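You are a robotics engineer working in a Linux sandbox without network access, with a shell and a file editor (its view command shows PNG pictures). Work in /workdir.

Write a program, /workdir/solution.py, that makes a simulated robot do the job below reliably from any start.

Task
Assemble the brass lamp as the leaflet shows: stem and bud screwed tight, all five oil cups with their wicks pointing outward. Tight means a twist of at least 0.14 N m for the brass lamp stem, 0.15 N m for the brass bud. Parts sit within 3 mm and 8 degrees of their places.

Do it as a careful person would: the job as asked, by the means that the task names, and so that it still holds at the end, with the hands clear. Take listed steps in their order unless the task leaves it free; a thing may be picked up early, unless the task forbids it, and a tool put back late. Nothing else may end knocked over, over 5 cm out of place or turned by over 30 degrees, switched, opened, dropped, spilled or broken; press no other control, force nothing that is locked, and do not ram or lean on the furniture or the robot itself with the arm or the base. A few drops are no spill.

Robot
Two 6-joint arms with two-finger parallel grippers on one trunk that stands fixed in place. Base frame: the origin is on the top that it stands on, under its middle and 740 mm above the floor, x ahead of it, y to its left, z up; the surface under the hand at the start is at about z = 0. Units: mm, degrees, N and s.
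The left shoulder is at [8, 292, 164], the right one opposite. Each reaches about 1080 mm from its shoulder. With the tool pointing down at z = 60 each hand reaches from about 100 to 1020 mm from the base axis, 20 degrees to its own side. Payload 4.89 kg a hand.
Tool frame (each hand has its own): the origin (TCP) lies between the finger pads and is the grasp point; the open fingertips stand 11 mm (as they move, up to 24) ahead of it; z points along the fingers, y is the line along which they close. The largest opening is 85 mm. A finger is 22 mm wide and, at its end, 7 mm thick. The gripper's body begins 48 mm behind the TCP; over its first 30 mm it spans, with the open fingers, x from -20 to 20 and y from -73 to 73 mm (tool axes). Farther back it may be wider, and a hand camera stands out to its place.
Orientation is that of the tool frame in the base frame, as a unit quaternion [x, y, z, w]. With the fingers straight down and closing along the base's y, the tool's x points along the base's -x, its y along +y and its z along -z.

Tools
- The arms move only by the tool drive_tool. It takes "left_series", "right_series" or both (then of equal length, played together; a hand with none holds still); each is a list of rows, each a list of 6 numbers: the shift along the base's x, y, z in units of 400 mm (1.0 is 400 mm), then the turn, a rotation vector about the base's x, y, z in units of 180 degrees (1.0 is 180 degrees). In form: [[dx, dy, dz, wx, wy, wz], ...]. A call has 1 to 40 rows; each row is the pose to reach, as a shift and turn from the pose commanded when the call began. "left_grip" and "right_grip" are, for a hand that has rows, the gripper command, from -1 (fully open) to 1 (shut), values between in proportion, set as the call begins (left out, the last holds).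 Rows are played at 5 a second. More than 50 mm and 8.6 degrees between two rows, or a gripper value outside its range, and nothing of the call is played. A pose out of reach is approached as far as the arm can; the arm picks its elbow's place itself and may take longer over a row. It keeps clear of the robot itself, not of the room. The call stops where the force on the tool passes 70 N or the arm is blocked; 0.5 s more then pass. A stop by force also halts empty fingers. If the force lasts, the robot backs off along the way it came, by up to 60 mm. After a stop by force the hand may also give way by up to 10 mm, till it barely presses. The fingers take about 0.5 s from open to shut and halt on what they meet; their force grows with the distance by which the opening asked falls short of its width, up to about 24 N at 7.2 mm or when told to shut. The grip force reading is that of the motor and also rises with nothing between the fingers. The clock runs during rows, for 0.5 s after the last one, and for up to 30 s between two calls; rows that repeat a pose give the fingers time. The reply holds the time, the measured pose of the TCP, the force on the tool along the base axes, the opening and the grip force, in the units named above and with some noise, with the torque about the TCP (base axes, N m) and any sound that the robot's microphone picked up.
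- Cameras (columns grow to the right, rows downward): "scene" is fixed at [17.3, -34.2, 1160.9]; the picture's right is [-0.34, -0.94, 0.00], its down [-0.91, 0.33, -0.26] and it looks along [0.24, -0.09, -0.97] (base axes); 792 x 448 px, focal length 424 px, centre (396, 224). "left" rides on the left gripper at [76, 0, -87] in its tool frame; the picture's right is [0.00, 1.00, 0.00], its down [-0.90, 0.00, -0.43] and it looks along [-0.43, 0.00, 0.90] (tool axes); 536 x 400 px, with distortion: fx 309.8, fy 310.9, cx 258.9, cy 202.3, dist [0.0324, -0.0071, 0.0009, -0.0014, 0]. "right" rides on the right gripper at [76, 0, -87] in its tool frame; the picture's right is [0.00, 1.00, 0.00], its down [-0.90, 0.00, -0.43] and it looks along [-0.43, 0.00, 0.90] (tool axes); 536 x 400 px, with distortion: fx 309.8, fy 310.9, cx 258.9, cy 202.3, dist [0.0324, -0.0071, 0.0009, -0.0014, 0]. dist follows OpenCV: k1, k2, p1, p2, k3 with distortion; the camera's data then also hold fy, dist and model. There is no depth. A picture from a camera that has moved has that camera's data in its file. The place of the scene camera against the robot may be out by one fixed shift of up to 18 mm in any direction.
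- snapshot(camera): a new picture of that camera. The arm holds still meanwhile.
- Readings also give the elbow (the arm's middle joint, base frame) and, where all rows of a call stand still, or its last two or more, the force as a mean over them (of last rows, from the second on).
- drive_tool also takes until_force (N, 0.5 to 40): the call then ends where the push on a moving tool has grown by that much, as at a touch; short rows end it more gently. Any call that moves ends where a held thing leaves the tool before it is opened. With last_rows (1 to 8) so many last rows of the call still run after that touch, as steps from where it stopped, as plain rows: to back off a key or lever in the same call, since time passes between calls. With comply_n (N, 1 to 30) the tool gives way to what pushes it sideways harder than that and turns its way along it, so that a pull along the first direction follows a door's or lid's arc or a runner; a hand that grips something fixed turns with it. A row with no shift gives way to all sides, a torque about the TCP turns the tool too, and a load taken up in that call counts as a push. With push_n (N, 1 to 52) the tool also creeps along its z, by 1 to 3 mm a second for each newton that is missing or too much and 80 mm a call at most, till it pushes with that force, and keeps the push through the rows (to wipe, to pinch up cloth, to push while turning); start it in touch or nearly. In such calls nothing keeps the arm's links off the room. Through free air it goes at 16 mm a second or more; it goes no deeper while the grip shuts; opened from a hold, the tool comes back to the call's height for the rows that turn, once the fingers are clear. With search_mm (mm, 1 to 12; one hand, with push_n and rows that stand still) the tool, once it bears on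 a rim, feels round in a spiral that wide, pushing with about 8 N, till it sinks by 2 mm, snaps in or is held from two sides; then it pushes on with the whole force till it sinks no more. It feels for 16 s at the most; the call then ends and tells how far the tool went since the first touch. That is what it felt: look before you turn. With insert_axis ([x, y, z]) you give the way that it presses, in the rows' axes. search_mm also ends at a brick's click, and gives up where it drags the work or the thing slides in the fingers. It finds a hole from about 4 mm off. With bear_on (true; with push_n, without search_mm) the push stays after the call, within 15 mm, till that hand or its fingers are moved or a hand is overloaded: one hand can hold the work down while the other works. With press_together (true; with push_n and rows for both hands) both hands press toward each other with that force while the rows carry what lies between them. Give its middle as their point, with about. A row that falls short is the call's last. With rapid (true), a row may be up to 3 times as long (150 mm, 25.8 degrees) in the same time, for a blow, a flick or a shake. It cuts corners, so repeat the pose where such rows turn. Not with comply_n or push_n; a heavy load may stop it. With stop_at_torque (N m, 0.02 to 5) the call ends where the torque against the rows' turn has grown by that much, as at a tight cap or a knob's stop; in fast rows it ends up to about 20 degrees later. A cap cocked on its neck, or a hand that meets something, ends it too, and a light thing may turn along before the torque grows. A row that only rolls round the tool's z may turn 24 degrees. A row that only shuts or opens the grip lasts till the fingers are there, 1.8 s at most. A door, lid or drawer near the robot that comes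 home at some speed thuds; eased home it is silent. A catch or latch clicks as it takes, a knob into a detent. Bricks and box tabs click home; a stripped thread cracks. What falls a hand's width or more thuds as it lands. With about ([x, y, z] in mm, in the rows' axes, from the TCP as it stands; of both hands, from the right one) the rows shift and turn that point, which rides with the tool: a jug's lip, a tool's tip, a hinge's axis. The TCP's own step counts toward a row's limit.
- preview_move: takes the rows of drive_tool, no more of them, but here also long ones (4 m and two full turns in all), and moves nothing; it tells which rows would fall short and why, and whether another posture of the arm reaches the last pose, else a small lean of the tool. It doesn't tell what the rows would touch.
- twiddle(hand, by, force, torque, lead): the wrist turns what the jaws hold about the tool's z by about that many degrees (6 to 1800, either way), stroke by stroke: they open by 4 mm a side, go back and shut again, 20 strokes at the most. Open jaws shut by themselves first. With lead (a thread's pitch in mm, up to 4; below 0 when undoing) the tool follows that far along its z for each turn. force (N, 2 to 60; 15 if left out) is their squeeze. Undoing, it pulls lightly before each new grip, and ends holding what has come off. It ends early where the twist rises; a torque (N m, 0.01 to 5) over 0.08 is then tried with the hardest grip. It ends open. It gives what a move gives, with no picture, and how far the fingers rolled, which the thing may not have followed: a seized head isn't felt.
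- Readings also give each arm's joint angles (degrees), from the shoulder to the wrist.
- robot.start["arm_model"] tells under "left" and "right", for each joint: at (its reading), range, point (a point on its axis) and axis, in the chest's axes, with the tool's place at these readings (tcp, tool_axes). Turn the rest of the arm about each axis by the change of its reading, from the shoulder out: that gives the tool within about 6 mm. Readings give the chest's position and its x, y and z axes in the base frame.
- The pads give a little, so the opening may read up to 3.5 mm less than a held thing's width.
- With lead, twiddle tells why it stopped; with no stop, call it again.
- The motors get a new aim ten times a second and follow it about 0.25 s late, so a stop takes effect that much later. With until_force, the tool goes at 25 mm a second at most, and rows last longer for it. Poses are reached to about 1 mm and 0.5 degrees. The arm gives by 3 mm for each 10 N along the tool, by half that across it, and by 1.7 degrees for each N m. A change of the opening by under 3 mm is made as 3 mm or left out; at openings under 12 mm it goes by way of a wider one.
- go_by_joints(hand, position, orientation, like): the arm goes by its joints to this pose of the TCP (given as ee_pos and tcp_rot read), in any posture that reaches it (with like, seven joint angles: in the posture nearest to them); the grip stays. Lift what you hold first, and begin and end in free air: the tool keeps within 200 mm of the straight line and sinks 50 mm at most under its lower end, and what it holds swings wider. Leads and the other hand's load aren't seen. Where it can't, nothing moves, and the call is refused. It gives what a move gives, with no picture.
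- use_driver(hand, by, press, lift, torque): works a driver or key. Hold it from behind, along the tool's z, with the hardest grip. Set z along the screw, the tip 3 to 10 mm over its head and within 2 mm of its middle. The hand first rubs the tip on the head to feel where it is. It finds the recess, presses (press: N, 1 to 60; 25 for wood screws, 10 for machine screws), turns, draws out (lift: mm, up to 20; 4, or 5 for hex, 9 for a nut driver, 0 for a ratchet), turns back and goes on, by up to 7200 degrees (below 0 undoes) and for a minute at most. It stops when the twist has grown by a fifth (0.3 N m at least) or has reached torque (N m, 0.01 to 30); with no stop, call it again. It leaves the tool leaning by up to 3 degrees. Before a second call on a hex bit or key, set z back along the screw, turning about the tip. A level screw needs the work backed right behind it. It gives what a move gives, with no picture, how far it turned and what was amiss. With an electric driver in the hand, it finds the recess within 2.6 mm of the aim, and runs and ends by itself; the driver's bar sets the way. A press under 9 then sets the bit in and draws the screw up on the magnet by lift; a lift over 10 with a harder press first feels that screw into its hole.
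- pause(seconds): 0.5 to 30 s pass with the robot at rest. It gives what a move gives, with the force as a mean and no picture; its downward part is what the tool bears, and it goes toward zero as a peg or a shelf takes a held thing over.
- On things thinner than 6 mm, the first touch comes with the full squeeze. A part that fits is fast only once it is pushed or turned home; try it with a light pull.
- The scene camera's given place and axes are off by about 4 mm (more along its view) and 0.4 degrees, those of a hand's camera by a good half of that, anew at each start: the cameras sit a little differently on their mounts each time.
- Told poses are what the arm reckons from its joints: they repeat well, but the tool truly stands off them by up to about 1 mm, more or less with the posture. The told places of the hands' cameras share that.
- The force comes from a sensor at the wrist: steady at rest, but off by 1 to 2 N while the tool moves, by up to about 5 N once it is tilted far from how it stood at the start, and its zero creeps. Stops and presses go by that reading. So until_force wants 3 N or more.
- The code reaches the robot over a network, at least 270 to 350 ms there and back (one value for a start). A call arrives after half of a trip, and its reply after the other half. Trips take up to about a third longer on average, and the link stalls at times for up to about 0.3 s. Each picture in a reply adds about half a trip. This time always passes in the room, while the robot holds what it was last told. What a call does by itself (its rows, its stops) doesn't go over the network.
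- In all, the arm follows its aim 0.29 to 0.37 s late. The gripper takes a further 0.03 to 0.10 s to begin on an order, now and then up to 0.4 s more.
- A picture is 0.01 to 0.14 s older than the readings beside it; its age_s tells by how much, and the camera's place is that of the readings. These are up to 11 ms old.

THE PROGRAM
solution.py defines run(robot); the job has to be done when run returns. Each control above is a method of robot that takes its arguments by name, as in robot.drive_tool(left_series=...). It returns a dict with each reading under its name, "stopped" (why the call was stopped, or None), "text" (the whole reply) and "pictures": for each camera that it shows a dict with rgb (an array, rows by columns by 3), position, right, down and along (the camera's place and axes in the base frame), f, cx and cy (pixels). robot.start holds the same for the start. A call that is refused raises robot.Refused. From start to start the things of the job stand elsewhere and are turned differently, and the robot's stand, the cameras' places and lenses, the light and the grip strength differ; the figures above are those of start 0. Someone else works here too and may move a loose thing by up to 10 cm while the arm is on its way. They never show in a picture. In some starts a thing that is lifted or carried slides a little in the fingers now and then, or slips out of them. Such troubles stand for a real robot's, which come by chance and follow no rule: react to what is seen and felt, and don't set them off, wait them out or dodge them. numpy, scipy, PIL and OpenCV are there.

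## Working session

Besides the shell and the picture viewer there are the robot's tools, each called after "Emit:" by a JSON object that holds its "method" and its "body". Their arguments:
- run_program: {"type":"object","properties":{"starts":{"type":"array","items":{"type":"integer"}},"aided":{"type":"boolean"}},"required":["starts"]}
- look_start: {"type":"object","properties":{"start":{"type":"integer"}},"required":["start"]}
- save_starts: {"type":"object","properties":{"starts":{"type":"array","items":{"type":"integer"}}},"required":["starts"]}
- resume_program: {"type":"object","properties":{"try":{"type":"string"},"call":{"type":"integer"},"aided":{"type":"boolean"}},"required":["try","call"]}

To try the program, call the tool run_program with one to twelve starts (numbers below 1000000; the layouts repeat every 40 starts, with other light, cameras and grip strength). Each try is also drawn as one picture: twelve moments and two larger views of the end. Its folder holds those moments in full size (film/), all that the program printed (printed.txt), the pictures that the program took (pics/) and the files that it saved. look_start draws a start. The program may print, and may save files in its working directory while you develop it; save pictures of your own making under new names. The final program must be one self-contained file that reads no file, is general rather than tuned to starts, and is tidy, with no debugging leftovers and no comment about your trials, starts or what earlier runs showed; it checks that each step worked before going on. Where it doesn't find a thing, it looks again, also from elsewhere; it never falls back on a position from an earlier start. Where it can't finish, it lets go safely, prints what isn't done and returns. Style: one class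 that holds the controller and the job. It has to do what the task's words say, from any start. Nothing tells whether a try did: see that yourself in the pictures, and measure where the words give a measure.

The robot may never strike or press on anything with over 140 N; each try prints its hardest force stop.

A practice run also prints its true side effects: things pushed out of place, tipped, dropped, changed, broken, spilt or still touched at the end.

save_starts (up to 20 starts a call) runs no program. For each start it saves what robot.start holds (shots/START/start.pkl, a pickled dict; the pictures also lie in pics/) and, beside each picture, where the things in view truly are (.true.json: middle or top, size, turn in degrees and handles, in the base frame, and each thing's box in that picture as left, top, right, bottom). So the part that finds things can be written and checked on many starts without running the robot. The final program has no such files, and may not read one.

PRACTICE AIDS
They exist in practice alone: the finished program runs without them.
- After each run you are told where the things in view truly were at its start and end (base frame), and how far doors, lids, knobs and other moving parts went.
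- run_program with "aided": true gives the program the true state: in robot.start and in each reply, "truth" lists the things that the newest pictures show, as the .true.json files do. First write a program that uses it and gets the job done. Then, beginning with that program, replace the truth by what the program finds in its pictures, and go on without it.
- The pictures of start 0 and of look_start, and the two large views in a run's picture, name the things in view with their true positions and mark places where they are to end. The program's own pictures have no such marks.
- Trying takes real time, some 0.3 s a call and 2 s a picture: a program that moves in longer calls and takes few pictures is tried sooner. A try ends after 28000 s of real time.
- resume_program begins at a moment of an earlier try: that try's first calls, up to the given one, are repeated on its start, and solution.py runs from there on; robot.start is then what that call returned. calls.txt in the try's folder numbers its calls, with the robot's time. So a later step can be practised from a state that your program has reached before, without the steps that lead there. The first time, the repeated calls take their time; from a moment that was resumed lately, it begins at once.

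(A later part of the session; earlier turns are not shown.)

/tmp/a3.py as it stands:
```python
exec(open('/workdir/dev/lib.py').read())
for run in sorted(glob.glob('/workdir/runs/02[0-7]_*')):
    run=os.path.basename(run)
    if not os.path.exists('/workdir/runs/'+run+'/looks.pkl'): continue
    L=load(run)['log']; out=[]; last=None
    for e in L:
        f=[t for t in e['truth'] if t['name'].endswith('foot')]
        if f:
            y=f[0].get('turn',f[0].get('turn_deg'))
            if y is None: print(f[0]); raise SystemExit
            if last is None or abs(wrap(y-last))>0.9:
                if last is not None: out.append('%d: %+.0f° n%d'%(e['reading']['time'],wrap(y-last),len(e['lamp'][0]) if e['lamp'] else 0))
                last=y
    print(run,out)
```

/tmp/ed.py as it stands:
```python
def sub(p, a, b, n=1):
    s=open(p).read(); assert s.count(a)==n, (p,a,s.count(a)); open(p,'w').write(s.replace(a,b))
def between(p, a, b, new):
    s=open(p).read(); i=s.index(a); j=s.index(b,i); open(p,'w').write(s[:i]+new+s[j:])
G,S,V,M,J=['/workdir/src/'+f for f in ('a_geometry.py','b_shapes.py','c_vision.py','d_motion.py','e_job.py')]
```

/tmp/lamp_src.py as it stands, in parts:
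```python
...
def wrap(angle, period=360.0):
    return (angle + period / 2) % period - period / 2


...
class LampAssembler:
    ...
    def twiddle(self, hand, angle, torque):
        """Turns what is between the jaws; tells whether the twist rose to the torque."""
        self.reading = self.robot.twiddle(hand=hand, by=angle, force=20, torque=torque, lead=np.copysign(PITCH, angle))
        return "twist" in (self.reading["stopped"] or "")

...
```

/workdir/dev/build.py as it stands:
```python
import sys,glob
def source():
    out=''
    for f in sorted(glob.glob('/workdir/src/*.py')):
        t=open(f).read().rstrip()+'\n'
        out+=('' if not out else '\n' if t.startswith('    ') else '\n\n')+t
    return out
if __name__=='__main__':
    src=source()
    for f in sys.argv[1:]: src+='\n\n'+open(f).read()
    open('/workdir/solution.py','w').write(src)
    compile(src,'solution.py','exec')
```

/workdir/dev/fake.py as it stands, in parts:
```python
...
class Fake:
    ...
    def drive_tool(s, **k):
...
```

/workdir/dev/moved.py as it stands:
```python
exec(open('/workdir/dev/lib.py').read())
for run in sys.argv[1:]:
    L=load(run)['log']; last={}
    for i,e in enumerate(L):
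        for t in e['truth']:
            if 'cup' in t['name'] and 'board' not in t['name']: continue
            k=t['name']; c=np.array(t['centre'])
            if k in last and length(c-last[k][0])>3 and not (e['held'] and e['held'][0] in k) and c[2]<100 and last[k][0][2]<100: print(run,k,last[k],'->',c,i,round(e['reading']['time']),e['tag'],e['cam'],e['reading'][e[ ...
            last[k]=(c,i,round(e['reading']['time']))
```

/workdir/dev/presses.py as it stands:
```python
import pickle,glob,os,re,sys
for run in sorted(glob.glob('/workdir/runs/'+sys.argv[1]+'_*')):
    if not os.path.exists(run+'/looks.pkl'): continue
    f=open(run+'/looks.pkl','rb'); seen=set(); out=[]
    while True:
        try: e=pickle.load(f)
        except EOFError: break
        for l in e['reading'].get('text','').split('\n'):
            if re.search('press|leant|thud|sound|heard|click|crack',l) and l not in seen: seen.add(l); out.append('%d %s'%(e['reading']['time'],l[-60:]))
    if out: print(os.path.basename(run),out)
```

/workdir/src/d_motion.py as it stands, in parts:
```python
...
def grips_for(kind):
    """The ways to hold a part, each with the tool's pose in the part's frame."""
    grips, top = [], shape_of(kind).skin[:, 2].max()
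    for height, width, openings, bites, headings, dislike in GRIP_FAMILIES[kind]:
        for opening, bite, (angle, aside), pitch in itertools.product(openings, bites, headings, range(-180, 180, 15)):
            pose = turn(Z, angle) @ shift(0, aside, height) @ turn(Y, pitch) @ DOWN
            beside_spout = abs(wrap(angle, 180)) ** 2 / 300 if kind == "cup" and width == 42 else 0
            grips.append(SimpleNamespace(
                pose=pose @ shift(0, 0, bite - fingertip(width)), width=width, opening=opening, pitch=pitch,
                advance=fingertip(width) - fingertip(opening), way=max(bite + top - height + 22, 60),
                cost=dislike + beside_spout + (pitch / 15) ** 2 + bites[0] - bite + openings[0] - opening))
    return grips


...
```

```bash
cd /workdir; sed -i "s/y=f\[0\].get('turn',f\[0\].get('turn_deg'))/y=f[0]['yaw']/" /tmp/a3.py; python3 /tmp/a3.py; cp /tmp/a3.py dev/footturn.py
```

```text
020_start15 ['317: -1° n1']
020_start22 ['160: -1° n1', '310: -5° n1']
020_start24 []
020_start28 ['316: -1° n1']
020_start8 ['328: -12° n1']
020_start9 ['315: -6° n1']
021_start15 []
021_start17 []
021_start2 []
021_start20 []
021_start38 []
021_start7 []
021_start8 []
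022_start17 []
022_start2 []
022_start20 []
022_start22 []
022_start38 []
022_start8 []
023_start17 ['333: -9° n1']
023_start2 ['322: -9° n1', '595: -1° n3']
023_start20 ['341: -10° n1']
023_start38 ['315: -2° n1']
023_start7 ['171: +1° n1', '322: -2° n1']
023_start8 ['370: -3° n1']
025_start7 []
027_start40 ['328: -19° n1']
027_start41 ['328: -10° n1', '706: -1° n4']
027_start44 ['165: -1° n1', '320: -14° n1']
027_start45 ['340: -3° n1']
027_start46 ['322: -6° n1']
027_start50 ['309: -3° n1']
027_start51 ['321: -6° n1']
```

```bash
cd /workdir; grep -n -i twiddle runs/027_start40/calls.txt | cut -c1-200; grep -h "twiddle (" runs/02[0-7]*/trace.txt | awk '{print $5,$6,$NF}' | grep -v "900.0$" | tr '\n' ';' | cut -c1-2500; python3 - <<'E'
exec(open('/tmp/ed.py').read())
sub(M,'''            beside_spout = abs(wrap(angle, 180)) ** 2 / 300 if kind == "cup" and width == 42 else 0
''','''            beside_spout = abs(wrap(angle, 180)) ** 2 / 300 if kind == "cup" and width == 42 else 0
            seen_end_on = 25 if kind == "bud" and 0 < pitch < 75 else 0
''')
sub(M,"cost=dislike + beside_spout + (pitch","cost=dislike + beside_spout + seen_end_on + (pitch")
E
cat > solution.py <<'E'
def run(robot):
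    r = robot.twiddle(hand="left", by=70, force=30, torque=1.0, lead=1.25)
    print(r["text"][-400:])
    robot.drive_tool(left_series=[[0,0,k*0.05,0,0,0] for k in range(1,9)])
E
```

```text
65:65 259.2 s twiddle
66:66 308.3 s twiddle
67:67 321.8 s twiddle
153:153 585.9 s twiddle
154:154 634.4 s twiddle
155:155 647.1 s twiddle
900, 0.2) 532.0;90, 0.3) 0.0;900, 0.2) 533.0;90, 0.3) 0.0;900, 0.2) 533.0;90, 0.3) 0.0;900, 0.2) 532.0;90, 0.3) 0.0;900, 0.2) 543.0;90, 0.3) 1.0;900, 0.2) 558.0;90, 0.3) 0.0;900, 0.2) 521.0;90, 0.3) 0.0;900, 0.2) 552.0;90, 0.3) 0.0;900, 0.2) 535.0;90, 0.3) 0.0;900, 0.2) 530.0;90, 0.3) 0.0;900, 0.2) 558.0;90, 0.3) 0.0;900, 0.2) 533.0;90, 0.3) 16.0;900, 0.2) 530.0;90, 0.3) 0.0;900, 0.2) 530.0;90, 0.3) 16.0;900, 0.2) 522.0;90, 0.3) 1.0;900, 0.2) 533.0;90, 0.3) 1.0;900, 0.2) 532.0;90, 0.3) 0.0;900, 0.2) 547.0;90, 0.3) 11.0;900, 0.2) 512.0;90, 0.3) 1.0;900, 0.2) 534.0;90, 0.3) 1.0;900, 0.2) 511.0;90, 0.3) 0.0;900, 0.2) 538.0;90, 0.3) 0.0;900, 0.2) 530.0;90, 0.3) 0.0;900, 0.2) 530.0;90, 0.3) 0.0;900, 0.2) 531.0;90, 0.3) 8.0;900, 0.2) 531.0;90, 0.3) 0.0;900, 0.2) 521.0;90, 0.3) 0.0;900, 0.2) 540.0;90, 0.3) 0.0;900, 0.2) 530.0;90, 0.3) 0.0;900, 0.2) 546.0;90, 0.3) 0.0;900, 0.2) 521.0;90, 0.3) 0.0;900, 0.2) 541.0;90, 0.3) 0.0;900, 0.2) 532.0;90, 0.3) 0.0;900, 0.2) 533.0;90, 0.3) 1.0;900, 0.2) 521.0;90, 0.3) 0.0;900, 0.2) 548.0;90, 0.3) 0.0;900, 0.2) 534.0;90, 0.3) 1.0;900, 0.2) 534.0;90, 0.3) 1.0;
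```

Emit:
{"method": "resume_program", "body": {"try": "027_start40", "call": 67, "aided": true}}

```text
start 40: the program ran to its end; ended at 333 s after 2 calls; force stops 0; side effects: none; picture: runs/028_start40/film.png
truly, at the start (base frame, mm): brass lamp foot middle [279.0, 54.0, 24.0], turned -79.0 degrees; five-armed brass bracket middle [335.0, 307.0, 33.0], turned -91.0 degrees; brass oil cup middle [531.0, -295.0, 15.0], turned 151.0 degrees; brass oil cup middle [113.0, -126.0, 15.0], turned 118.0 degrees; brass oil cup middle [326.0, -245.0, 24.0], turned -90.0 degrees; brass oil cup middle [44.0, -282.0, 15.0], turned 40.0 degrees; brass lamp stem middle [210.0, 239.0, 80.0], turned -91.0 degrees; brass bud middle [212.0, 349.0, 42.0], turned -91.0 degrees; brass lamp leaflet middle [595.0, 1.0, 133.0], turned -93.0 degrees
truly, at the end (base frame, mm): brass lamp foot middle [279.0, 56.0, 24.0], turned -161.0 degrees; five-armed brass bracket middle [335.0, 307.0, 33.0], turned -91.0 degrees; brass oil cup middle [531.0, -295.0, 15.0], turned 151.0 degrees; brass oil cup middle [113.0, -126.0, 15.0], turned 118.0 degrees; brass oil cup middle [326.0, -245.0, 24.0], turned -90.0 degrees; brass oil cup middle [374.0, -83.0, 15.0], turned 168.0 degrees; brass oil cup middle [44.0, -282.0, 15.0], turned 40.0 degrees; brass lamp stem middle [279.0, 56.0, 96.0], turned 157.0 degrees; brass bud middle [212.0, 349.0, 42.0], turned -91.0 degrees; stem board middle [296.0, 307.0, 16.0], turned -91.0 degrees; brass lamp leaflet middle [595.0, 1.0, 133.0], turned -93.0 degrees; oil cup board middle [330.0, -265.0, 10.0], turned -90.0 degrees
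0.0, -0.001]
right_contact_force: [-0.2, -1.7, -0.7]
right_mean force: [-0.13, -1.62, -0.88]
right_moment: [0.27, 0.0, -0.03]
right_opening: 85.2
right_finger_force: 0.0
right_joint angles: [-0.1, -5.2, 0.0, 52.1, 47.1, 89.9, -100.1]
right_elbow: [22.1, -412.9, 587.0]
chest position: [-0.0, -0.1, 164.0]
chest axes: [[1.0, 0.0, 0.0], [0.0, 1.0, 0.0], [0.0, 0.0, 1.0]]
fingers rolled: 70.0
strokes: 2
```

```bash
cd /workdir
python3 dev/build.py dev/trace.py; python3 -c "import ast;ast.parse(open('solution.py').read())"
```

```text
(no output)
```

Emit:
{"method": "run_program", "body": {"starts": [52,53,54,56,58,59,61], "aided": true}}

```text
start 52: the program ran to its end; ended at 942 s after 279 calls; force stops 0; side effects: none; picture: runs/029_start52/film.png
truly, at the start (base frame, mm): brass lamp foot middle [335.0, 1.0, 24.0], turned -109.0 degrees; five-armed brass bracket middle [344.0, 287.0, 33.0], turned -81.0 degrees; brass oil cup middle [146.0, 66.0, 15.0], turned -91.0 degrees; brass oil cup middle [217.0, -501.0, 12.0], turned 122.0 degrees; brass oil cup middle [298.0, -322.0, 24.0], turned -80.0 degrees; brass oil cup middle [341.0, -182.0, 12.0], turned -62.0 degrees; brass oil cup middle [269.0, -207.0, 15.0], turned -7.0 degrees; brass lamp stem middle [233.0, 197.0, 80.0], turned -81.0 degrees; brass bud middle [215.0, 306.0, 42.0], turned -81.0 degrees; brass lamp leaflet middle [585.0, 0.0, 133.0], turned -89.0 degrees; stem board middle [306.0, 280.0, 16.0], turned -81.0 degrees; oil cup board middle [306.0, -341.0, 10.0], turned -80.0 degrees
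truly, at the end (base frame, mm): brass lamp foot middle [335.0, 2.0, 24.0], turned -115.0 degrees; five-armed brass bracket middle [328.0, 2.0, 134.0], turned -91.0 degrees; brass oil cup middle [313.0, 71.0, 145.0], turned -163.0 degrees; brass oil cup middle [393.0, 44.0, 145.0], turned 125.0 degrees; brass oil cup middle [393.0, -42.0, 145.0], turned 53.0 degrees; brass oil cup middle [262.0, 3.0, 145.0], turned -91.0 degrees; brass oil cup middle [311.0, -67.0, 145.0], turned -19.0 degrees; brass lamp stem middle [335.0, 2.0, 96.0], turned -90.0 degrees; brass bud middle [335.0, 2.0, 169.0], turned -133.0 degrees
The lamp is assembled.
cpu 116 s, 553 MB, 87 looks

start 53: the program ran to its end; ended at 983 s after 282 calls; force stops 0; side effects: none; picture: runs/029_start53/film.png
truly, at the start (base frame, mm): brass lamp foot middle [295.0, -103.0, 24.0], turned -101.0 degrees; five-armed brass bracket middle [368.0, 238.0, 33.0], turned -93.0 degrees; brass oil cup middle [503.0, -424.0, 15.0], turned -99.0 degrees; brass oil cup middle [399.0, -527.0, 9.0], turned -45.0 degrees; brass oil cup middle [332.0, -370.0, 24.0], turned -91.0 degrees; brass oil cup middle [73.0, -271.0, 15.0], turned -168.0 degrees; brass oil cup middle [97.0, -188.0, 15.0], turned -155.0 degrees; brass lamp stem middle [240.0, 175.0, 80.0], turned -93.0 degrees; brass bud middle [246.0, 285.0, 42.0], turned -93.0 degrees; brass lamp leaflet middle [594.0, -86.0, 133.0], turned -89.0 degrees; oil cup board middle [336.0, -391.0, 10.0], turned -91.0 degrees; stem board middle [329.0, 240.0, 16.0], turned -93.0 degrees
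truly, at the end (base frame, mm): brass lamp foot middle [294.0, -102.0, 24.0], turned -113.0 degrees; five-armed brass bracket middle [293.0, -96.0, 134.0], turned -164.0 degrees; brass oil cup middle [352.0, -147.0, 145.0], turned 53.0 degrees; brass oil cup middle [222.0, -99.0, 145.0], turned -93.0 degrees; brass oil cup middle [268.0, -170.0, 145.0], turned -21.0 degrees; brass oil cup middle [354.0, -62.0, 145.0], turned 124.0 degrees; brass oil cup middle [275.0, -33.0, 145.0], turned -165.0 degrees; brass lamp stem middle [294.0, -102.0, 96.0], turned -106.0 degrees; brass bud middle [294.0, -102.0, 169.0], turned 91.0 degrees
The lamp is assembled.
cpu 118 s, 553 MB, 87 looks

start 54: the program ran to its end; ended at 1158 s after 350 calls; force stops 0; side effects: none; picture: runs/029_start54/film.png
truly, at the start (base frame, mm): brass lamp foot middle [278.0, -30.0, 24.0], turned -86.0 degrees; five-armed brass bracket middle [301.0, 233.0, 33.0], turned -83.0 degrees; brass oil cup middle [276.0, -295.0, 24.0], turned -90.0 degrees; brass oil cup middle [520.0, -280.0, 15.0], turned 125.0 degrees; brass oil cup middle [399.0, -118.0, 15.0], turned -92.0 degrees; brass lamp stem middle [186.0, 150.0, 80.0], turned -83.0 degrees; brass bud middle [173.0, 259.0, 42.0], turned -83.0 degrees; brass lamp leaflet middle [558.0, 10.0, 133.0], turned -88.0 degrees; stem board middle [262.0, 229.0, 16.0], turned -83.0 degrees
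truly, at the end (base frame, mm): brass lamp foot middle [277.0, -28.0, 24.0], turned -93.0 degrees; five-armed brass bracket middle [276.0, -22.0, 134.0], turned -161.0 degrees; brass oil cup middle [256.0, -97.0, 145.0], turned -19.0 degrees; brass oil cup middle [337.0, -70.0, 145.0], turned 54.0 degrees; brass oil cup middle [205.0, -29.0, 145.0], turned -90.0 degrees; brass oil cup middle [336.0, 16.0, 145.0], turned 127.0 degrees; brass oil cup middle [255.0, 41.0, 145.0], turned -161.0 degrees; brass lamp stem middle [277.0, -28.0, 96.0], turned -113.0 degrees; brass bud middle [277.0, -28.0, 169.0], turned -128.0 degrees
The lamp is assembled.
cpu 162 s, 553 MB, 111 looks

start 56: the program ran to its end; ended at 947 s after 281 calls; force stops 0; side effects: none; picture: runs/029_start56/film.png
truly, at the start (base frame, mm): brass lamp foot middle [292.0, 49.0, 24.0], turned -79.0 degrees; five-armed brass bracket middle [339.0, 349.0, 33.0], turned -78.0 degrees; brass oil cup middle [58.0, -130.0, 15.0], turned -28.0 degrees; brass oil cup middle [232.0, -128.0, 15.0], turned -12.0 degrees; brass oil cup middle [325.0, -245.0, 24.0], turned -90.0 degrees; brass oil cup middle [420.0, -84.0, 15.0], turned -1.0 degrees; brass oil cup middle [497.0, -363.0, 9.0], turned 35.0 degrees; brass lamp stem middle [231.0, 255.0, 80.0], turned -78.0 degrees; brass bud middle [209.0, 363.0, 42.0], turned -78.0 degrees; brass lamp leaflet middle [601.0, 58.0, 133.0], turned -88.0 degrees; oil cup board middle [330.0, -265.0, 10.0], turned -90.0 degrees; stem board middle [301.0, 341.0, 16.0], turned -78.0 degrees
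truly, at the end (base frame, mm): brass lamp foot middle [289.0, 49.0, 24.0], turned -81.0 degrees; five-armed brass bracket middle [288.0, 54.0, 134.0], turned -166.0 degrees; brass oil cup middle [217.0, 53.0, 145.0], turned -93.0 degrees; brass oil cup middle [263.0, -19.0, 145.0], turned -22.0 degrees; brass oil cup middle [272.0, 119.0, 145.0], turned -166.0 degrees; brass oil cup middle [345.0, 3.0, 145.0], turned 50.0 degrees; brass oil cup middle [351.0, 87.0, 145.0], turned 123.0 degrees; brass lamp stem middle [289.0, 49.0, 96.0], turned -110.0 degrees; brass bud middle [289.0, 49.0, 169.0], turned -116.0 degrees
The lamp is assembled.
cpu 116 s, 547 MB, 87 looks

start 58: the program ran to its end; ended at 937 s after 273 calls; force stops 0; side effects: none; picture: runs/029_start58/film.png
truly, at the start (base frame, mm): brass lamp foot middle [327.0, -18.0, 24.0], turned -69.0 degrees; five-armed brass bracket middle [348.0, 277.0, 33.0], turned -84.0 degrees; brass oil cup middle [97.0, -201.0, 15.0], turned -13.0 degrees; brass oil cup middle [181.0, -78.0, 15.0], turned 78.0 degrees; brass oil cup middle [326.0, -295.0, 24.0], turned -90.0 degrees; brass oil cup middle [492.0, -293.0, 15.0], turned -78.0 degrees; brass oil cup middle [389.0, -459.0, 9.0], turned -32.0 degrees; brass lamp stem middle [231.0, 195.0, 80.0], turned -84.0 degrees; brass bud middle [220.0, 304.0, 42.0], turned -84.0 degrees; brass lamp leaflet middle [588.0, -11.0, 133.0], turned -90.0 degrees; oil cup board middle [330.0, -315.0, 10.0], turned -90.0 degrees; stem board middle [309.0, 273.0, 16.0], turned -84.0 degrees
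truly, at the end (base frame, mm): brass lamp foot middle [326.0, -17.0, 24.0], turned -85.0 degrees; five-armed brass bracket middle [325.0, -11.0, 134.0], turned -165.0 degrees; brass oil cup middle [300.0, -84.0, 145.0], turned -21.0 degrees; brass oil cup middle [387.0, 23.0, 145.0], turned 123.0 degrees; brass oil cup middle [254.0, -13.0, 145.0], turned -95.0 degrees; brass oil cup middle [382.0, -63.0, 145.0], turned 52.0 degrees; brass oil cup middle [307.0, 53.0, 145.0], turned -164.0 degrees; brass lamp stem middle [326.0, -17.0, 96.0], turned -97.0 degrees; brass bud middle [326.0, -17.0, 169.0], turned -137.0 degrees
The lamp is assembled.
cpu 119 s, 549 MB, 87 looks

start 59: the program ran to its end; ended at 1211 s after 362 calls; force stops 0; side effects: none; picture: runs/029_start59/film.png
truly, at the start (base frame, mm): brass lamp foot middle [289.0, 205.0, 24.0], turned -91.0 degrees; five-armed brass bracket middle [357.0, 477.0, 33.0], turned -92.0 degrees; brass oil cup middle [325.0, 36.0, 15.0], turned -52.0 degrees; brass oil cup middle [105.0, -165.0, 15.0], turned -170.0 degrees; brass oil cup middle [325.0, -95.0, 24.0], turned -90.0 degrees; brass oil cup middle [522.0, -105.0, 15.0], turned 41.0 degrees; brass oil cup middle [84.0, 120.0, 15.0], turned 138.0 degrees; brass lamp stem middle [230.0, 412.0, 80.0], turned -92.0 degrees; brass bud middle [234.0, 522.0, 42.0], turned -92.0 degrees; stem board middle [318.0, 479.0, 16.0], turned -92.0 degrees; brass lamp leaflet middle [598.0, 181.0, 133.0], turned -90.0 degrees; oil cup board middle [330.0, -115.0, 10.0], turned -90.0 degrees
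truly, at the end (base frame, mm): brass lamp foot middle [288.0, 206.0, 24.0], turned -103.0 degrees; five-armed brass bracket middle [286.0, 212.0, 134.0], turned -164.0 degrees; brass oil cup middle [262.0, 138.0, 145.0], turned -21.0 degrees; brass oil cup middle [347.0, 247.0, 145.0], turned 124.0 degrees; brass oil cup middle [215.0, 209.0, 145.0], turned -92.0 degrees; brass oil cup middle [344.0, 161.0, 145.0], turned 52.0 degrees; brass oil cup middle [268.0, 277.0, 145.0], turned -164.0 degrees; brass lamp stem middle [288.0, 206.0, 96.0], turned -133.0 degrees; brass bud middle [288.0, 206.0, 169.0], turned 155.0 degrees
The lamp is assembled.
cpu 135 s, 534 MB, 114 looks

start 61: the program ran to its end; ended at 1070 s after 305 calls; force stops 0; side effects: none; picture: runs/029_start61/film.png
truly, at the start (base frame, mm): brass lamp foot middle [313.0, 5.0, 24.0], turned -92.0 degrees; five-armed brass bracket middle [353.0, 239.0, 33.0], turned -93.0 degrees; brass oil cup middle [349.0, -133.0, 15.0], turned 48.0 degrees; brass oil cup middle [183.0, -46.0, 15.0], turned 156.0 degrees; brass oil cup middle [302.0, -331.0, 24.0], turned -81.0 degrees; brass oil cup middle [449.0, 48.0, 15.0], turned 10.0 degrees; brass oil cup middle [207.0, -215.0, 9.0], turned -162.0 degrees; brass lamp stem middle [226.0, 175.0, 80.0], turned -93.0 degrees; brass bud middle [231.0, 285.0, 42.0], turned -93.0 degrees; brass lamp leaflet middle [597.0, -5.0, 133.0], turned -92.0 degrees; oil cup board middle [310.0, -350.0, 10.0], turned -81.0 degrees; stem board middle [314.0, 241.0, 16.0], turned -93.0 degrees
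truly, at the end (base frame, mm): brass lamp foot middle [313.0, 6.0, 24.0], turned -96.0 degrees; five-armed brass bracket middle [310.0, 12.0, 134.0], turned -162.0 degrees; brass oil cup middle [240.0, 6.0, 145.0], turned -89.0 degrees; brass oil cup middle [289.0, 75.0, 145.0], turned -162.0 degrees; brass oil cup middle [372.0, -37.0, 145.0], turned 54.0 degrees; brass oil cup middle [290.0, -63.0, 145.0], turned -17.0 degrees; brass oil cup middle [371.0, 49.0, 145.0], turned 125.0 degrees; brass lamp stem middle [313.0, 6.0, 96.0], turned -99.0 degrees; brass bud middle [313.0, 6.0, 169.0], turned -143.0 degrees
The lamp is assembled.
cpu 139 s, 550 MB, 96 looks
```

```bash
cd /workdir; cat > dev/chk.sh <<'E'
for d in runs/$1_*; do r=$(basename $d); echo == $r; python3 dev/brief.py $r | grep -E "= None|False|push|table_seats|touch .* .* .* " | grep -v -E "plan: (None|push)|look_about = |calibrate|inspect|choose_seat: None$" | cut -c1-150 | head -${2:-16}; done; python3 dev/tight.py $1; python3 dev/presses.py $1; python3 dev/moved.py $(cd runs; ls -d $1_*) | cut -c1-200
E
bash dev/chk.sh 029
```

```text
== 029_start52
== 029_start53
== 029_start54
146 reach_for = False  touch 90.8
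146 pick = False
171 reach_for = False  touch 91.0
171 pick = False
410 play (left, [14]) = False | [311.7, 218.4, 273.6] F [0.9, 0.0, -0.1] op 0.0 e tool; the commanded pose is now the measured one
410 travel (left, pose[277.2 -27.8 212.1] tilt 0) = False | [311.7, 218.4, 273.6] F [0.9, 0.0, -0.1] op 0.0 e tool; the commanded 
416 examine = None
493 insert = True  touch 182.0 173.7 170.0 158.1
737 reach_for = False  touch 57.0
737 pick = False
866 insert = True  touch 174.2 173.4 171.8 163.3
== 029_start56
== 029_start58
== 029_start59
657 insert = True  touch 188.8 189.0 188.9 188.7 188.9 184.4
889 insert = True  touch 172.6 172.6 171.3 171.9 161.9
== 029_start61
683 examine = None
784 plan: plan(right sw0 cost 146 pitch 150 w42 op58 table_seats)
029_start52 n4 t591 -1,0,0 | end (-1, 0, 0)
029_start53 n4 t609 -1,0,0 | end (-2, 1, 1)
029_start54 n4 t711 1,0,0 | end (1, 0, 1)
029_start56 n3 t602 -3,-,- | n4 t612 -3,0,0 | end (-3, 0, 0)
029_start58 n3 t582 -2,-,- | n4 t596 -2,0,0 | end (-2, 0, 0)
029_start59 n3 t811 -2,-,- | n4 t821 -2,0,0 | end (-2, 1, 1)
029_start61 n4 t613 1,0,0 | end (1, 0, 0)
029_start54 five-armed brass bracket (array([301., 235.,  96.]), 34, 407) -> [313. 250.  33.] 35 411 look_round left [295.1, 224.2, 364.3]
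029_start54 stem board (array([262., 229.,  16.]), 34, 407) -> [261. 225.  16.] 35 411 look_round left [295.1, 224.2, 364.3]
```

```bash
cd /workdir; python3 dev/brief.py 029_start54 110 215 | cut -c1-190; grep -nE "^ *(1[34][0-9]|1[67][0-9]|19[0-9]|20[0-9]) " runs/029_start54/trace.txt | grep -E "play|set_jaws" | cut -c1-210 | head -30;  python3 dev/brief.py 029_start54 700 780 | cut -c1-190; python3 dev/brief.py 029_start59 420 830 | cut -c1-190; python3 dev/brief.py 029_start61 660 900 | cut -c1-190
```

```text
130 examine = stem[185.9 150.6 19.9] L0.1 Y-0.7 <err [-0.1 0.6 -0.1]>
130 plan: plan(left sw0 cost 2 pitch 15 w30 op48 lamp_seats)
146 reach_for = False  touch 90.8
146 pick = False
154 examine = stem[186.1 150.8 20. ] L0.1 Y3.4 <err [0.1 0.8 -0. ]>
154 plan: plan(left sw0 cost 4 pitch 15 w30 op48 lamp_seats)
171 reach_for = False  touch 91.0
171 pick = False
179 examine = stem[186. 150.6 19.8] L0.1 Y-2.9 <err [0. 0.6 -0.2]>
179 plan: plan(left sw0 cost 4 pitch 15 w30 op48 lamp_seats)
213 insert = True  touch 111.9
69: 143   50     play (left, [25]) = False | [187.9, 149.9, 90.8] F [-0.1, -0.1, 0.9] op 48.4 es on the row's line, as far along as the tool got
87: 168   52     play (left, [25]) = False | [186.4, 148.5, 91.0] F [-0.2, -0.3, 1.3] op 48.4 es on the row's line, as far along as the tool got
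106: 194   55    set_jaws (left, 0) = None | [187.9, 151.4, 90.7] F [0.7, 0.1, 0.9] op 29.5 
704 examine = bud[277.4 -27. 146.4] L0.0 Y0.9 <err [0.4 1. -0.6]>
704 misfit: socket 0 aside 0.5 above -0.4 turned 0.3
717 examine = cup[130. -21. -0.4] L0.0 Y-146.4 <err [0.3 0.6 -0.4] 1>
717 plan: plan(left sw0 cost 55 pitch 0 w42 op58 lamp_seats)
737 reach_for = False  touch 57.0
737 pick = False
745 examine = cup[129.8 -20.8 -0.5] L0.0 Y-146.5 <err [0. 0.8 -0.5] 1>
745 plan: plan(left sw0 cost 59 pitch -30 w42 op58 lamp_seats)
437 > look_about (80,-170,20)
461 look_about = None
461 > look_about (520,-330,20)
478 look_about = None
478 > look_about (200,-560,20)
507 look_about = None
507 > look_about (470,0,20)
522 look_about = None
522 > look_about (100,170,20)
545 look_about = None
545 > look_about (520,330,20)
565 look_about = None
565 > look_about (200,520,20)
591 look_about = None
606 examine = bud[234.9 521.8 19.7] L0.0 Y-5.4 <err [0.9 -0.2 -0.3]>
606 plan: plan(left sw0 cost 8 pitch -15 w26 op44 lamp_seats)
657 insert = True  touch 188.8 189.0 188.9 188.7 188.9 184.4
668 examine = bud[288.4 206.4 152.1] L0.0 Y-84.2 <err [0.4 0.4 0.1]>
668 misfit: socket 0 aside 0.7 above 5.1 turned 0.3
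668 plan: plan(left sw0 cost 0 pitch 0 w26 op44 )
792 twiddle 530.0
805 twiddle 0.0
809 screw = True
816 examine = bud[288.6 206.6 146.6] L0.0 Y-82.3 <err [0.6 0.6 -0.4]>
816 misfit: socket 0 aside 0.8 above -0.4 turned 0.3
668 examine = cup[290.1 70.6 130.1] L0.0 Y108.2 <err [-0.3 -0.1 0.1] 0>
668 misfit: socket 2 aside 0.5 above -0.0 turned 0.2
683 examine = None
683 > look_about [346.4 -133.5 23.7]
698 look_about = None
715 examine = cup[446.9 53. -0.2] L4.5 Y-82.1 <err [-1.4 0.6 -0.2] -2>
715 plan: plan(left sw0 cost 1 pitch 0 w42 op58 lamp_seats)
756 insert = True  touch 172.2 162.9
767 examine = cup[290.4 -58.9 130.1] L0.0 Y-107.2 <err [-0.9 -0.3 0.1] -0>
767 misfit: socket 4 aside 0.5 above 0.4 turned 0.9
784 examine = cup[283.7 -118.8 27.4] L179.8 Y-122.8 <truth [282.0, -123.0, 15.0] tilt 180>
784 plan: None
784 plan: plan(right sw0 cost 146 pitch 150 w42 op58 table_seats)
849 examine = cup[172.4 -69.6 2.2] L47.8 Y-113.3 <truth [163.0, -65.0, 14.0] tilt 47>  touch 29.5
849 plan: plan(right sw0 cost 30 pitch -45 w42 op58 lamp_seats)
895 insert = True  touch 174.4 165.7
```

```bash
cd /workdir; cat dev/trace.py; sed -n 60,72p runs/029_start54/trace.txt | cut -c1-260;  grep -nE "^ *73[0-9] " runs/029_start54/trace.txt | cut -c1-260; python3 dev/brief.py 027_start41 680 735 | cut -c1-200;  grep -nE "^ *(70[0-4]|72[0-2]) " runs/027_start41/trace.txt | grep play| cut -c1-260
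```

```text
import pickle, time, resource, traceback
np.set_printoptions(precision=1, suppress=True, linewidth=200)
TR = SimpleNamespace(file=None, depth=0, c=None, truth=[], log=[], drop=None)
def _desc(x):
    if isinstance(x, SimpleNamespace):
        if hasattr(x, 'shape') and hasattr(x, 'kind'):
            k = x.kind if isinstance(x.kind, str) else 'lamp%d' % len(x.kind)
            return '%s%s lean %.1f yaw %.1f' % (k, x.pose[:3, 3], lean(x.pose), heading(x.pose[:3, 0])) + (' q %.2f e %.0f' % (x.quality, x.evidence) if hasattr(x, 'quality') else '') + _vs(x)
        if hasattr(x, 'grip') and hasattr(x.grip, 'move'): return 'push(%s sw%d cost %.0f move %s)' % (x.hand, x.swing, x.cost, x.grip.move)
        if hasattr(x, 'grip'): return 'plan(%s sw%d cost %.0f pitch %d w%d op%d %s)' % (x.hand, x.swing, x.cost, x.grip.pitch, x.grip.width, x.grip.opening, getattr(x.seats_for, '__name__', ''))
        if hasattr(x, 'aside'): return 'socket %d aside %.1f above %.1f turned %.1f' % (x.socket, x.aside, x.above, x.turned)
        if hasattr(x, 'lens'): return 'view'
    if isinstance(x, np.ndarray): return 'pose%s tilt %.0f' % (x[:3, 3], lean(x @ DOWN)) if x.shape == (4, 4) else str(x)
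    if isinstance(x, list): return '[%d]' % len(x)
    if isinstance(x, float): return '%.1f' % x
    if isinstance(x, tuple) and x and isinstance(x[0], tuple): return 'lamp%d' % len(x)
    if isinstance(x, tuple): return '(' + ','.join(map(_desc, x)) + ')'
    return getattr(x, '__name__', str(x))
def _vs(x):
    k = x.kind if isinstance(x.kind, str) else 'foot'
    c = [t for t in TR.truth if t['name'].endswith(k) and 'foot_top_z' in t]
    if not c or k in ('leaflet', 'board') or x.pose[2, 2] < -0.5 and length(x.pose[:2, 3]) < 60: return ''
    t = min(c, key=lambda t: length(np.subtract(t['centre'], middle_of(x))))
    if t['tilt'] > 8: return ' <truth %s tilt %d>' % (t['centre'], t['tilt'])
    p = shift(t['centre'][0], t['centre'][1], t['foot_top_z'][0]) @ turn(Z, t['yaw']-90) @ shift({'cup': -4.5, 'bracket': -6.4}.get(k, 0), 0, 0)
    return ' <err %s%s>' % (x.pose[:3, 3]-p[:3, 3], ' %.0f' % wrap(heading(x.pose[:3, 0])-heading(p[:3, 0]), x.shape.spin) if k in SPINS else '')
def _say(text):
    TR.file.write('%4.0f %4.0f %s%s\n' % (TR.c.reading['time'] if TR.c else 0, time.process_time(), ' '*TR.depth, text)); TR.file.flush()
def _wrap(owner, name, enter=False, args=True, quiet=False, extra=None):
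    f = owner[name] if isinstance(owner, dict) else getattr(owner, name)
    @functools.wraps(f)
    def g(*a, **k):
        shown = ', '.join(_desc(x) for x in a if not isinstance(x, LampAssembler)) if args else ''
        if enter: _say('> %s %s' % (name, shown))
        TR.depth += enter
        try: r = f(*a, **k)
        finally: TR.depth -= enter
        if not (quiet and r): _say('%s %s= %s%s' % (name, '' if enter else '(%s) ' % shown, _desc(r), ' ' + extra(*a) if extra else ''))
        return r
    if isinstance(owner, dict): owner[name] = g
    else: setattr(owner, name, g)
def _state(c, hand, *_):
    r = c.reading
    return '| %s F %s op %.1f %s' % (r[hand+'_ee_pos'], r[hand+'_contact_force'], c.opening(hand), (r['stopped'] or '')[-50:]) + ''.join(' ' + l for l in r['text'].split('\n') if 'sound' in l or 'heard' in l or 'rolled' in l)
for _n in ('survey', 'track_held', 'calibrate', 'find', 'examine', 'bring', 'pick', 'put_on_lamp', 'put_down', 'screw', 'mount', 'inspect', 'take_stock', 'look_about', 'insert', 'reach_for', 'push'):
    if hasattr(LampAssembler, _n): _wrap(LampAssembler, _n, enter=True)
for _n in ('plan', 'misfit', 'sight_seat', 'choose_seat'): _wrap(LampAssembler, _n, args=False)
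for _n in ('twiddle', 'set_jaws'): _wrap(LampAssembler, _n, extra=_state)
for _n in ('play', 'travel'): _wrap(LampAssembler, _n, quiet=True, extra=_state)
_wrap(LampAssembler, 'route', quiet=True)
for _n in ('recognise', 'track', 'find_lamp'): _wrap(globals(), _n, args=False)
_look, _init, _fit = LampAssembler.look, LampAssembler.__init__, fit
def fit(*a, **k):
    r = _fit(*a, **k)
    if sys._getframe(1).f_code.co_name in ('reach_for', 'calibrate', 'find_flat', 'track_held'): _say('fit = ' + _desc(r) + (' mount %s %s' % (r.mount_error[:3, 3], rotation_between(np.eye(4), r.mount_error)*10) if len(a) > 5 else ''))
    return r
import sys
class _Robot:
    def __init__(s, robot): s.r = robot
    def __getattr__(s, n): return getattr(s.r, n)
    def snapshot(s, **k):
        r = s.r.snapshot(**k); TR.truth = r.get('truth', []); TR.last = r['pictures'][k['camera']]; return r
def _look2(c, hand):
    v = _look(c, hand); p = dict(TR.last); p['rgb'] = cv2.imencode('.png', p['rgb'])[1]; arm = c.arms[hand]
    bare = lambda t: t and (t.kind, t.pose)
    pickle.dump(dict(cam=hand, tag=sys._getframe(1).f_code.co_name, pic=p, truth=TR.truth, reading={k: x for k, x in c.reading.items() if k not in ('truth', 'pictures')}, mount=arm.mount, corr=arm.correction, slack=arm.slack,
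                     lamp=bare(c.lamp), loose=[bare(t) for t in c.loose], scenery=[bare(t) for t in c.scenery], held=bare(arm.held)), TR.pics); TR.pics.flush()
    _say('look #%d %s %s' % (TR.count, hand, _desc(v.tool))); TR.count += 1
    return v
def _init2(c, robot):
    TR.file, TR.pics, TR.count = open('trace.txt', 'w'), open('looks.pkl', 'wb'), 0
    _init(c, _Robot(robot)); TR.c = c
LampAssembler.look, LampAssembler.__init__ = _look2, _init2
_run = run
def run(robot):
    try: _run(robot)
    except Exception: _say(traceback.format_exc()); raise
    finally: print('cpu %.0f s, %.0f MB, %d looks' % (time.process_time(), resource.getrusage(0).ru_maxrss/1e3, TR.count))
 130   49   examine = stem[185.9 150.6  19.9] lean 0.1 yaw -0.7 <err [-0.1  0.6 -0.1]>
 130   49  find = stem[185.9 150.6  19.9] lean 0.1 yaw -0.7 <err [-0.1  0.6 -0.1]>
 130   49  misfit () = socket 0 aside 201.8 above -16.3 turned 0.1
 130   49  > bring stem[185.9 150.6  19.9] lean 0.1 yaw -0.7 <err [-0.1  0.6 -0.1]>
 130   49   plan () = plan(left sw0 cost 2 pitch 15 w30 op48 lamp_seats)
 130   49   > pick stem[185.9 150.6  19.9] lean 0.1 yaw -0.7 <err [-0.1  0.6 -0.1]>, plan(left sw0 cost 2 pitch 15 w30 op48 lamp_seats)
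 130   49    > reach_for stem[185.9 150.6  19.9] lean 0.1 yaw -0.7 <err [-0.1  0.6 -0.1]>, plan(left sw0 cost 2 pitch 15 w30 op48 lamp_seats), [2 2 2 1 1 1]
 135   50     look #16 left pose[207.8 137.3 183.5] tilt 15
 135   50     fit = stem[186.1 150.6  19.6] lean 0.2 yaw -0.7 q 0.44 e 113 <err [ 0.1  0.6 -0.4]>
 143   50     play (left, [25]) = False | [187.9, 149.9, 90.8] F [-0.1, -0.1, 0.9] op 48.4 es on the row's line, as far along as the tool got
 146   50    reach_for = False
 146   50   pick = False
 146   50  bring = True
346: 730  101     look #61 left pose[131.  -19.2  93.4] tilt 0
347: 730  101     fit = cup[129.8 -21.   -0.3] lean 0.1 yaw -146.3 q 0.46 e 139 <err [ 0.1  0.6 -0.3] 1>
348: 735  101     play (left, [17]) = False | [130.0, -20.9, 57.0] F [0.3, -0.7, 1.8] op 58.3 es on the row's line, as far along as the tool got
349: 737  101    reach_for = False
350: 737  101   pick = False
351: 737  101  bring = True
352: 737  101  > find cup
353: 737  101   > examine cup[130.  -21.   -0.4] lean 0.0 yaw -146.4 <err [ 0.3  0.6 -0.4] 1>
354: 739  102    look #62 left pose[133.1 -16.5 160.4] tilt 3
684 examine = cup[212.6 -80.8 2.2] L47.6 Y-43.9 <truth [227.0, -79.0, 10.0] tilt 47>
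684 plan: plan(right sw0 cost 40 pitch -30 w42 op58 lamp_seats)
704 reach_for = False  touch 90.6
704 pick = False
712 examine = cup[213.2 -81.4 2.1] L47.5 Y-43.9 <truth [227.0, -79.0, 10.0] tilt 47>
712 plan: plan(right sw0 cost 44 pitch 30 w42 op51 lamp_seats)
722 reach_for = False  touch 90.2
722 pick = False
730 examine = cup[213.1 -81.6 2.4] L47.9 Y-44.1 <truth [227.0, -79.0, 10.0] tilt 47>
730 plan: None
730 plan: plan(left sw0 cost 40 pitch 45 w42 op58 table_seats)
288: 702   83     play (right, [17]) = False | [248.3, -49.3, 90.6] F [0.9, -2.3, -0.2] op 58.0 es on the row's line, as far along as the tool got
306: 721   86     play (right, [17]) = False | [247.6, -48.4, 90.2] F [1.0, -2.0, 0.3] op 51.2 es on the row's line, as far along as the tool got
```

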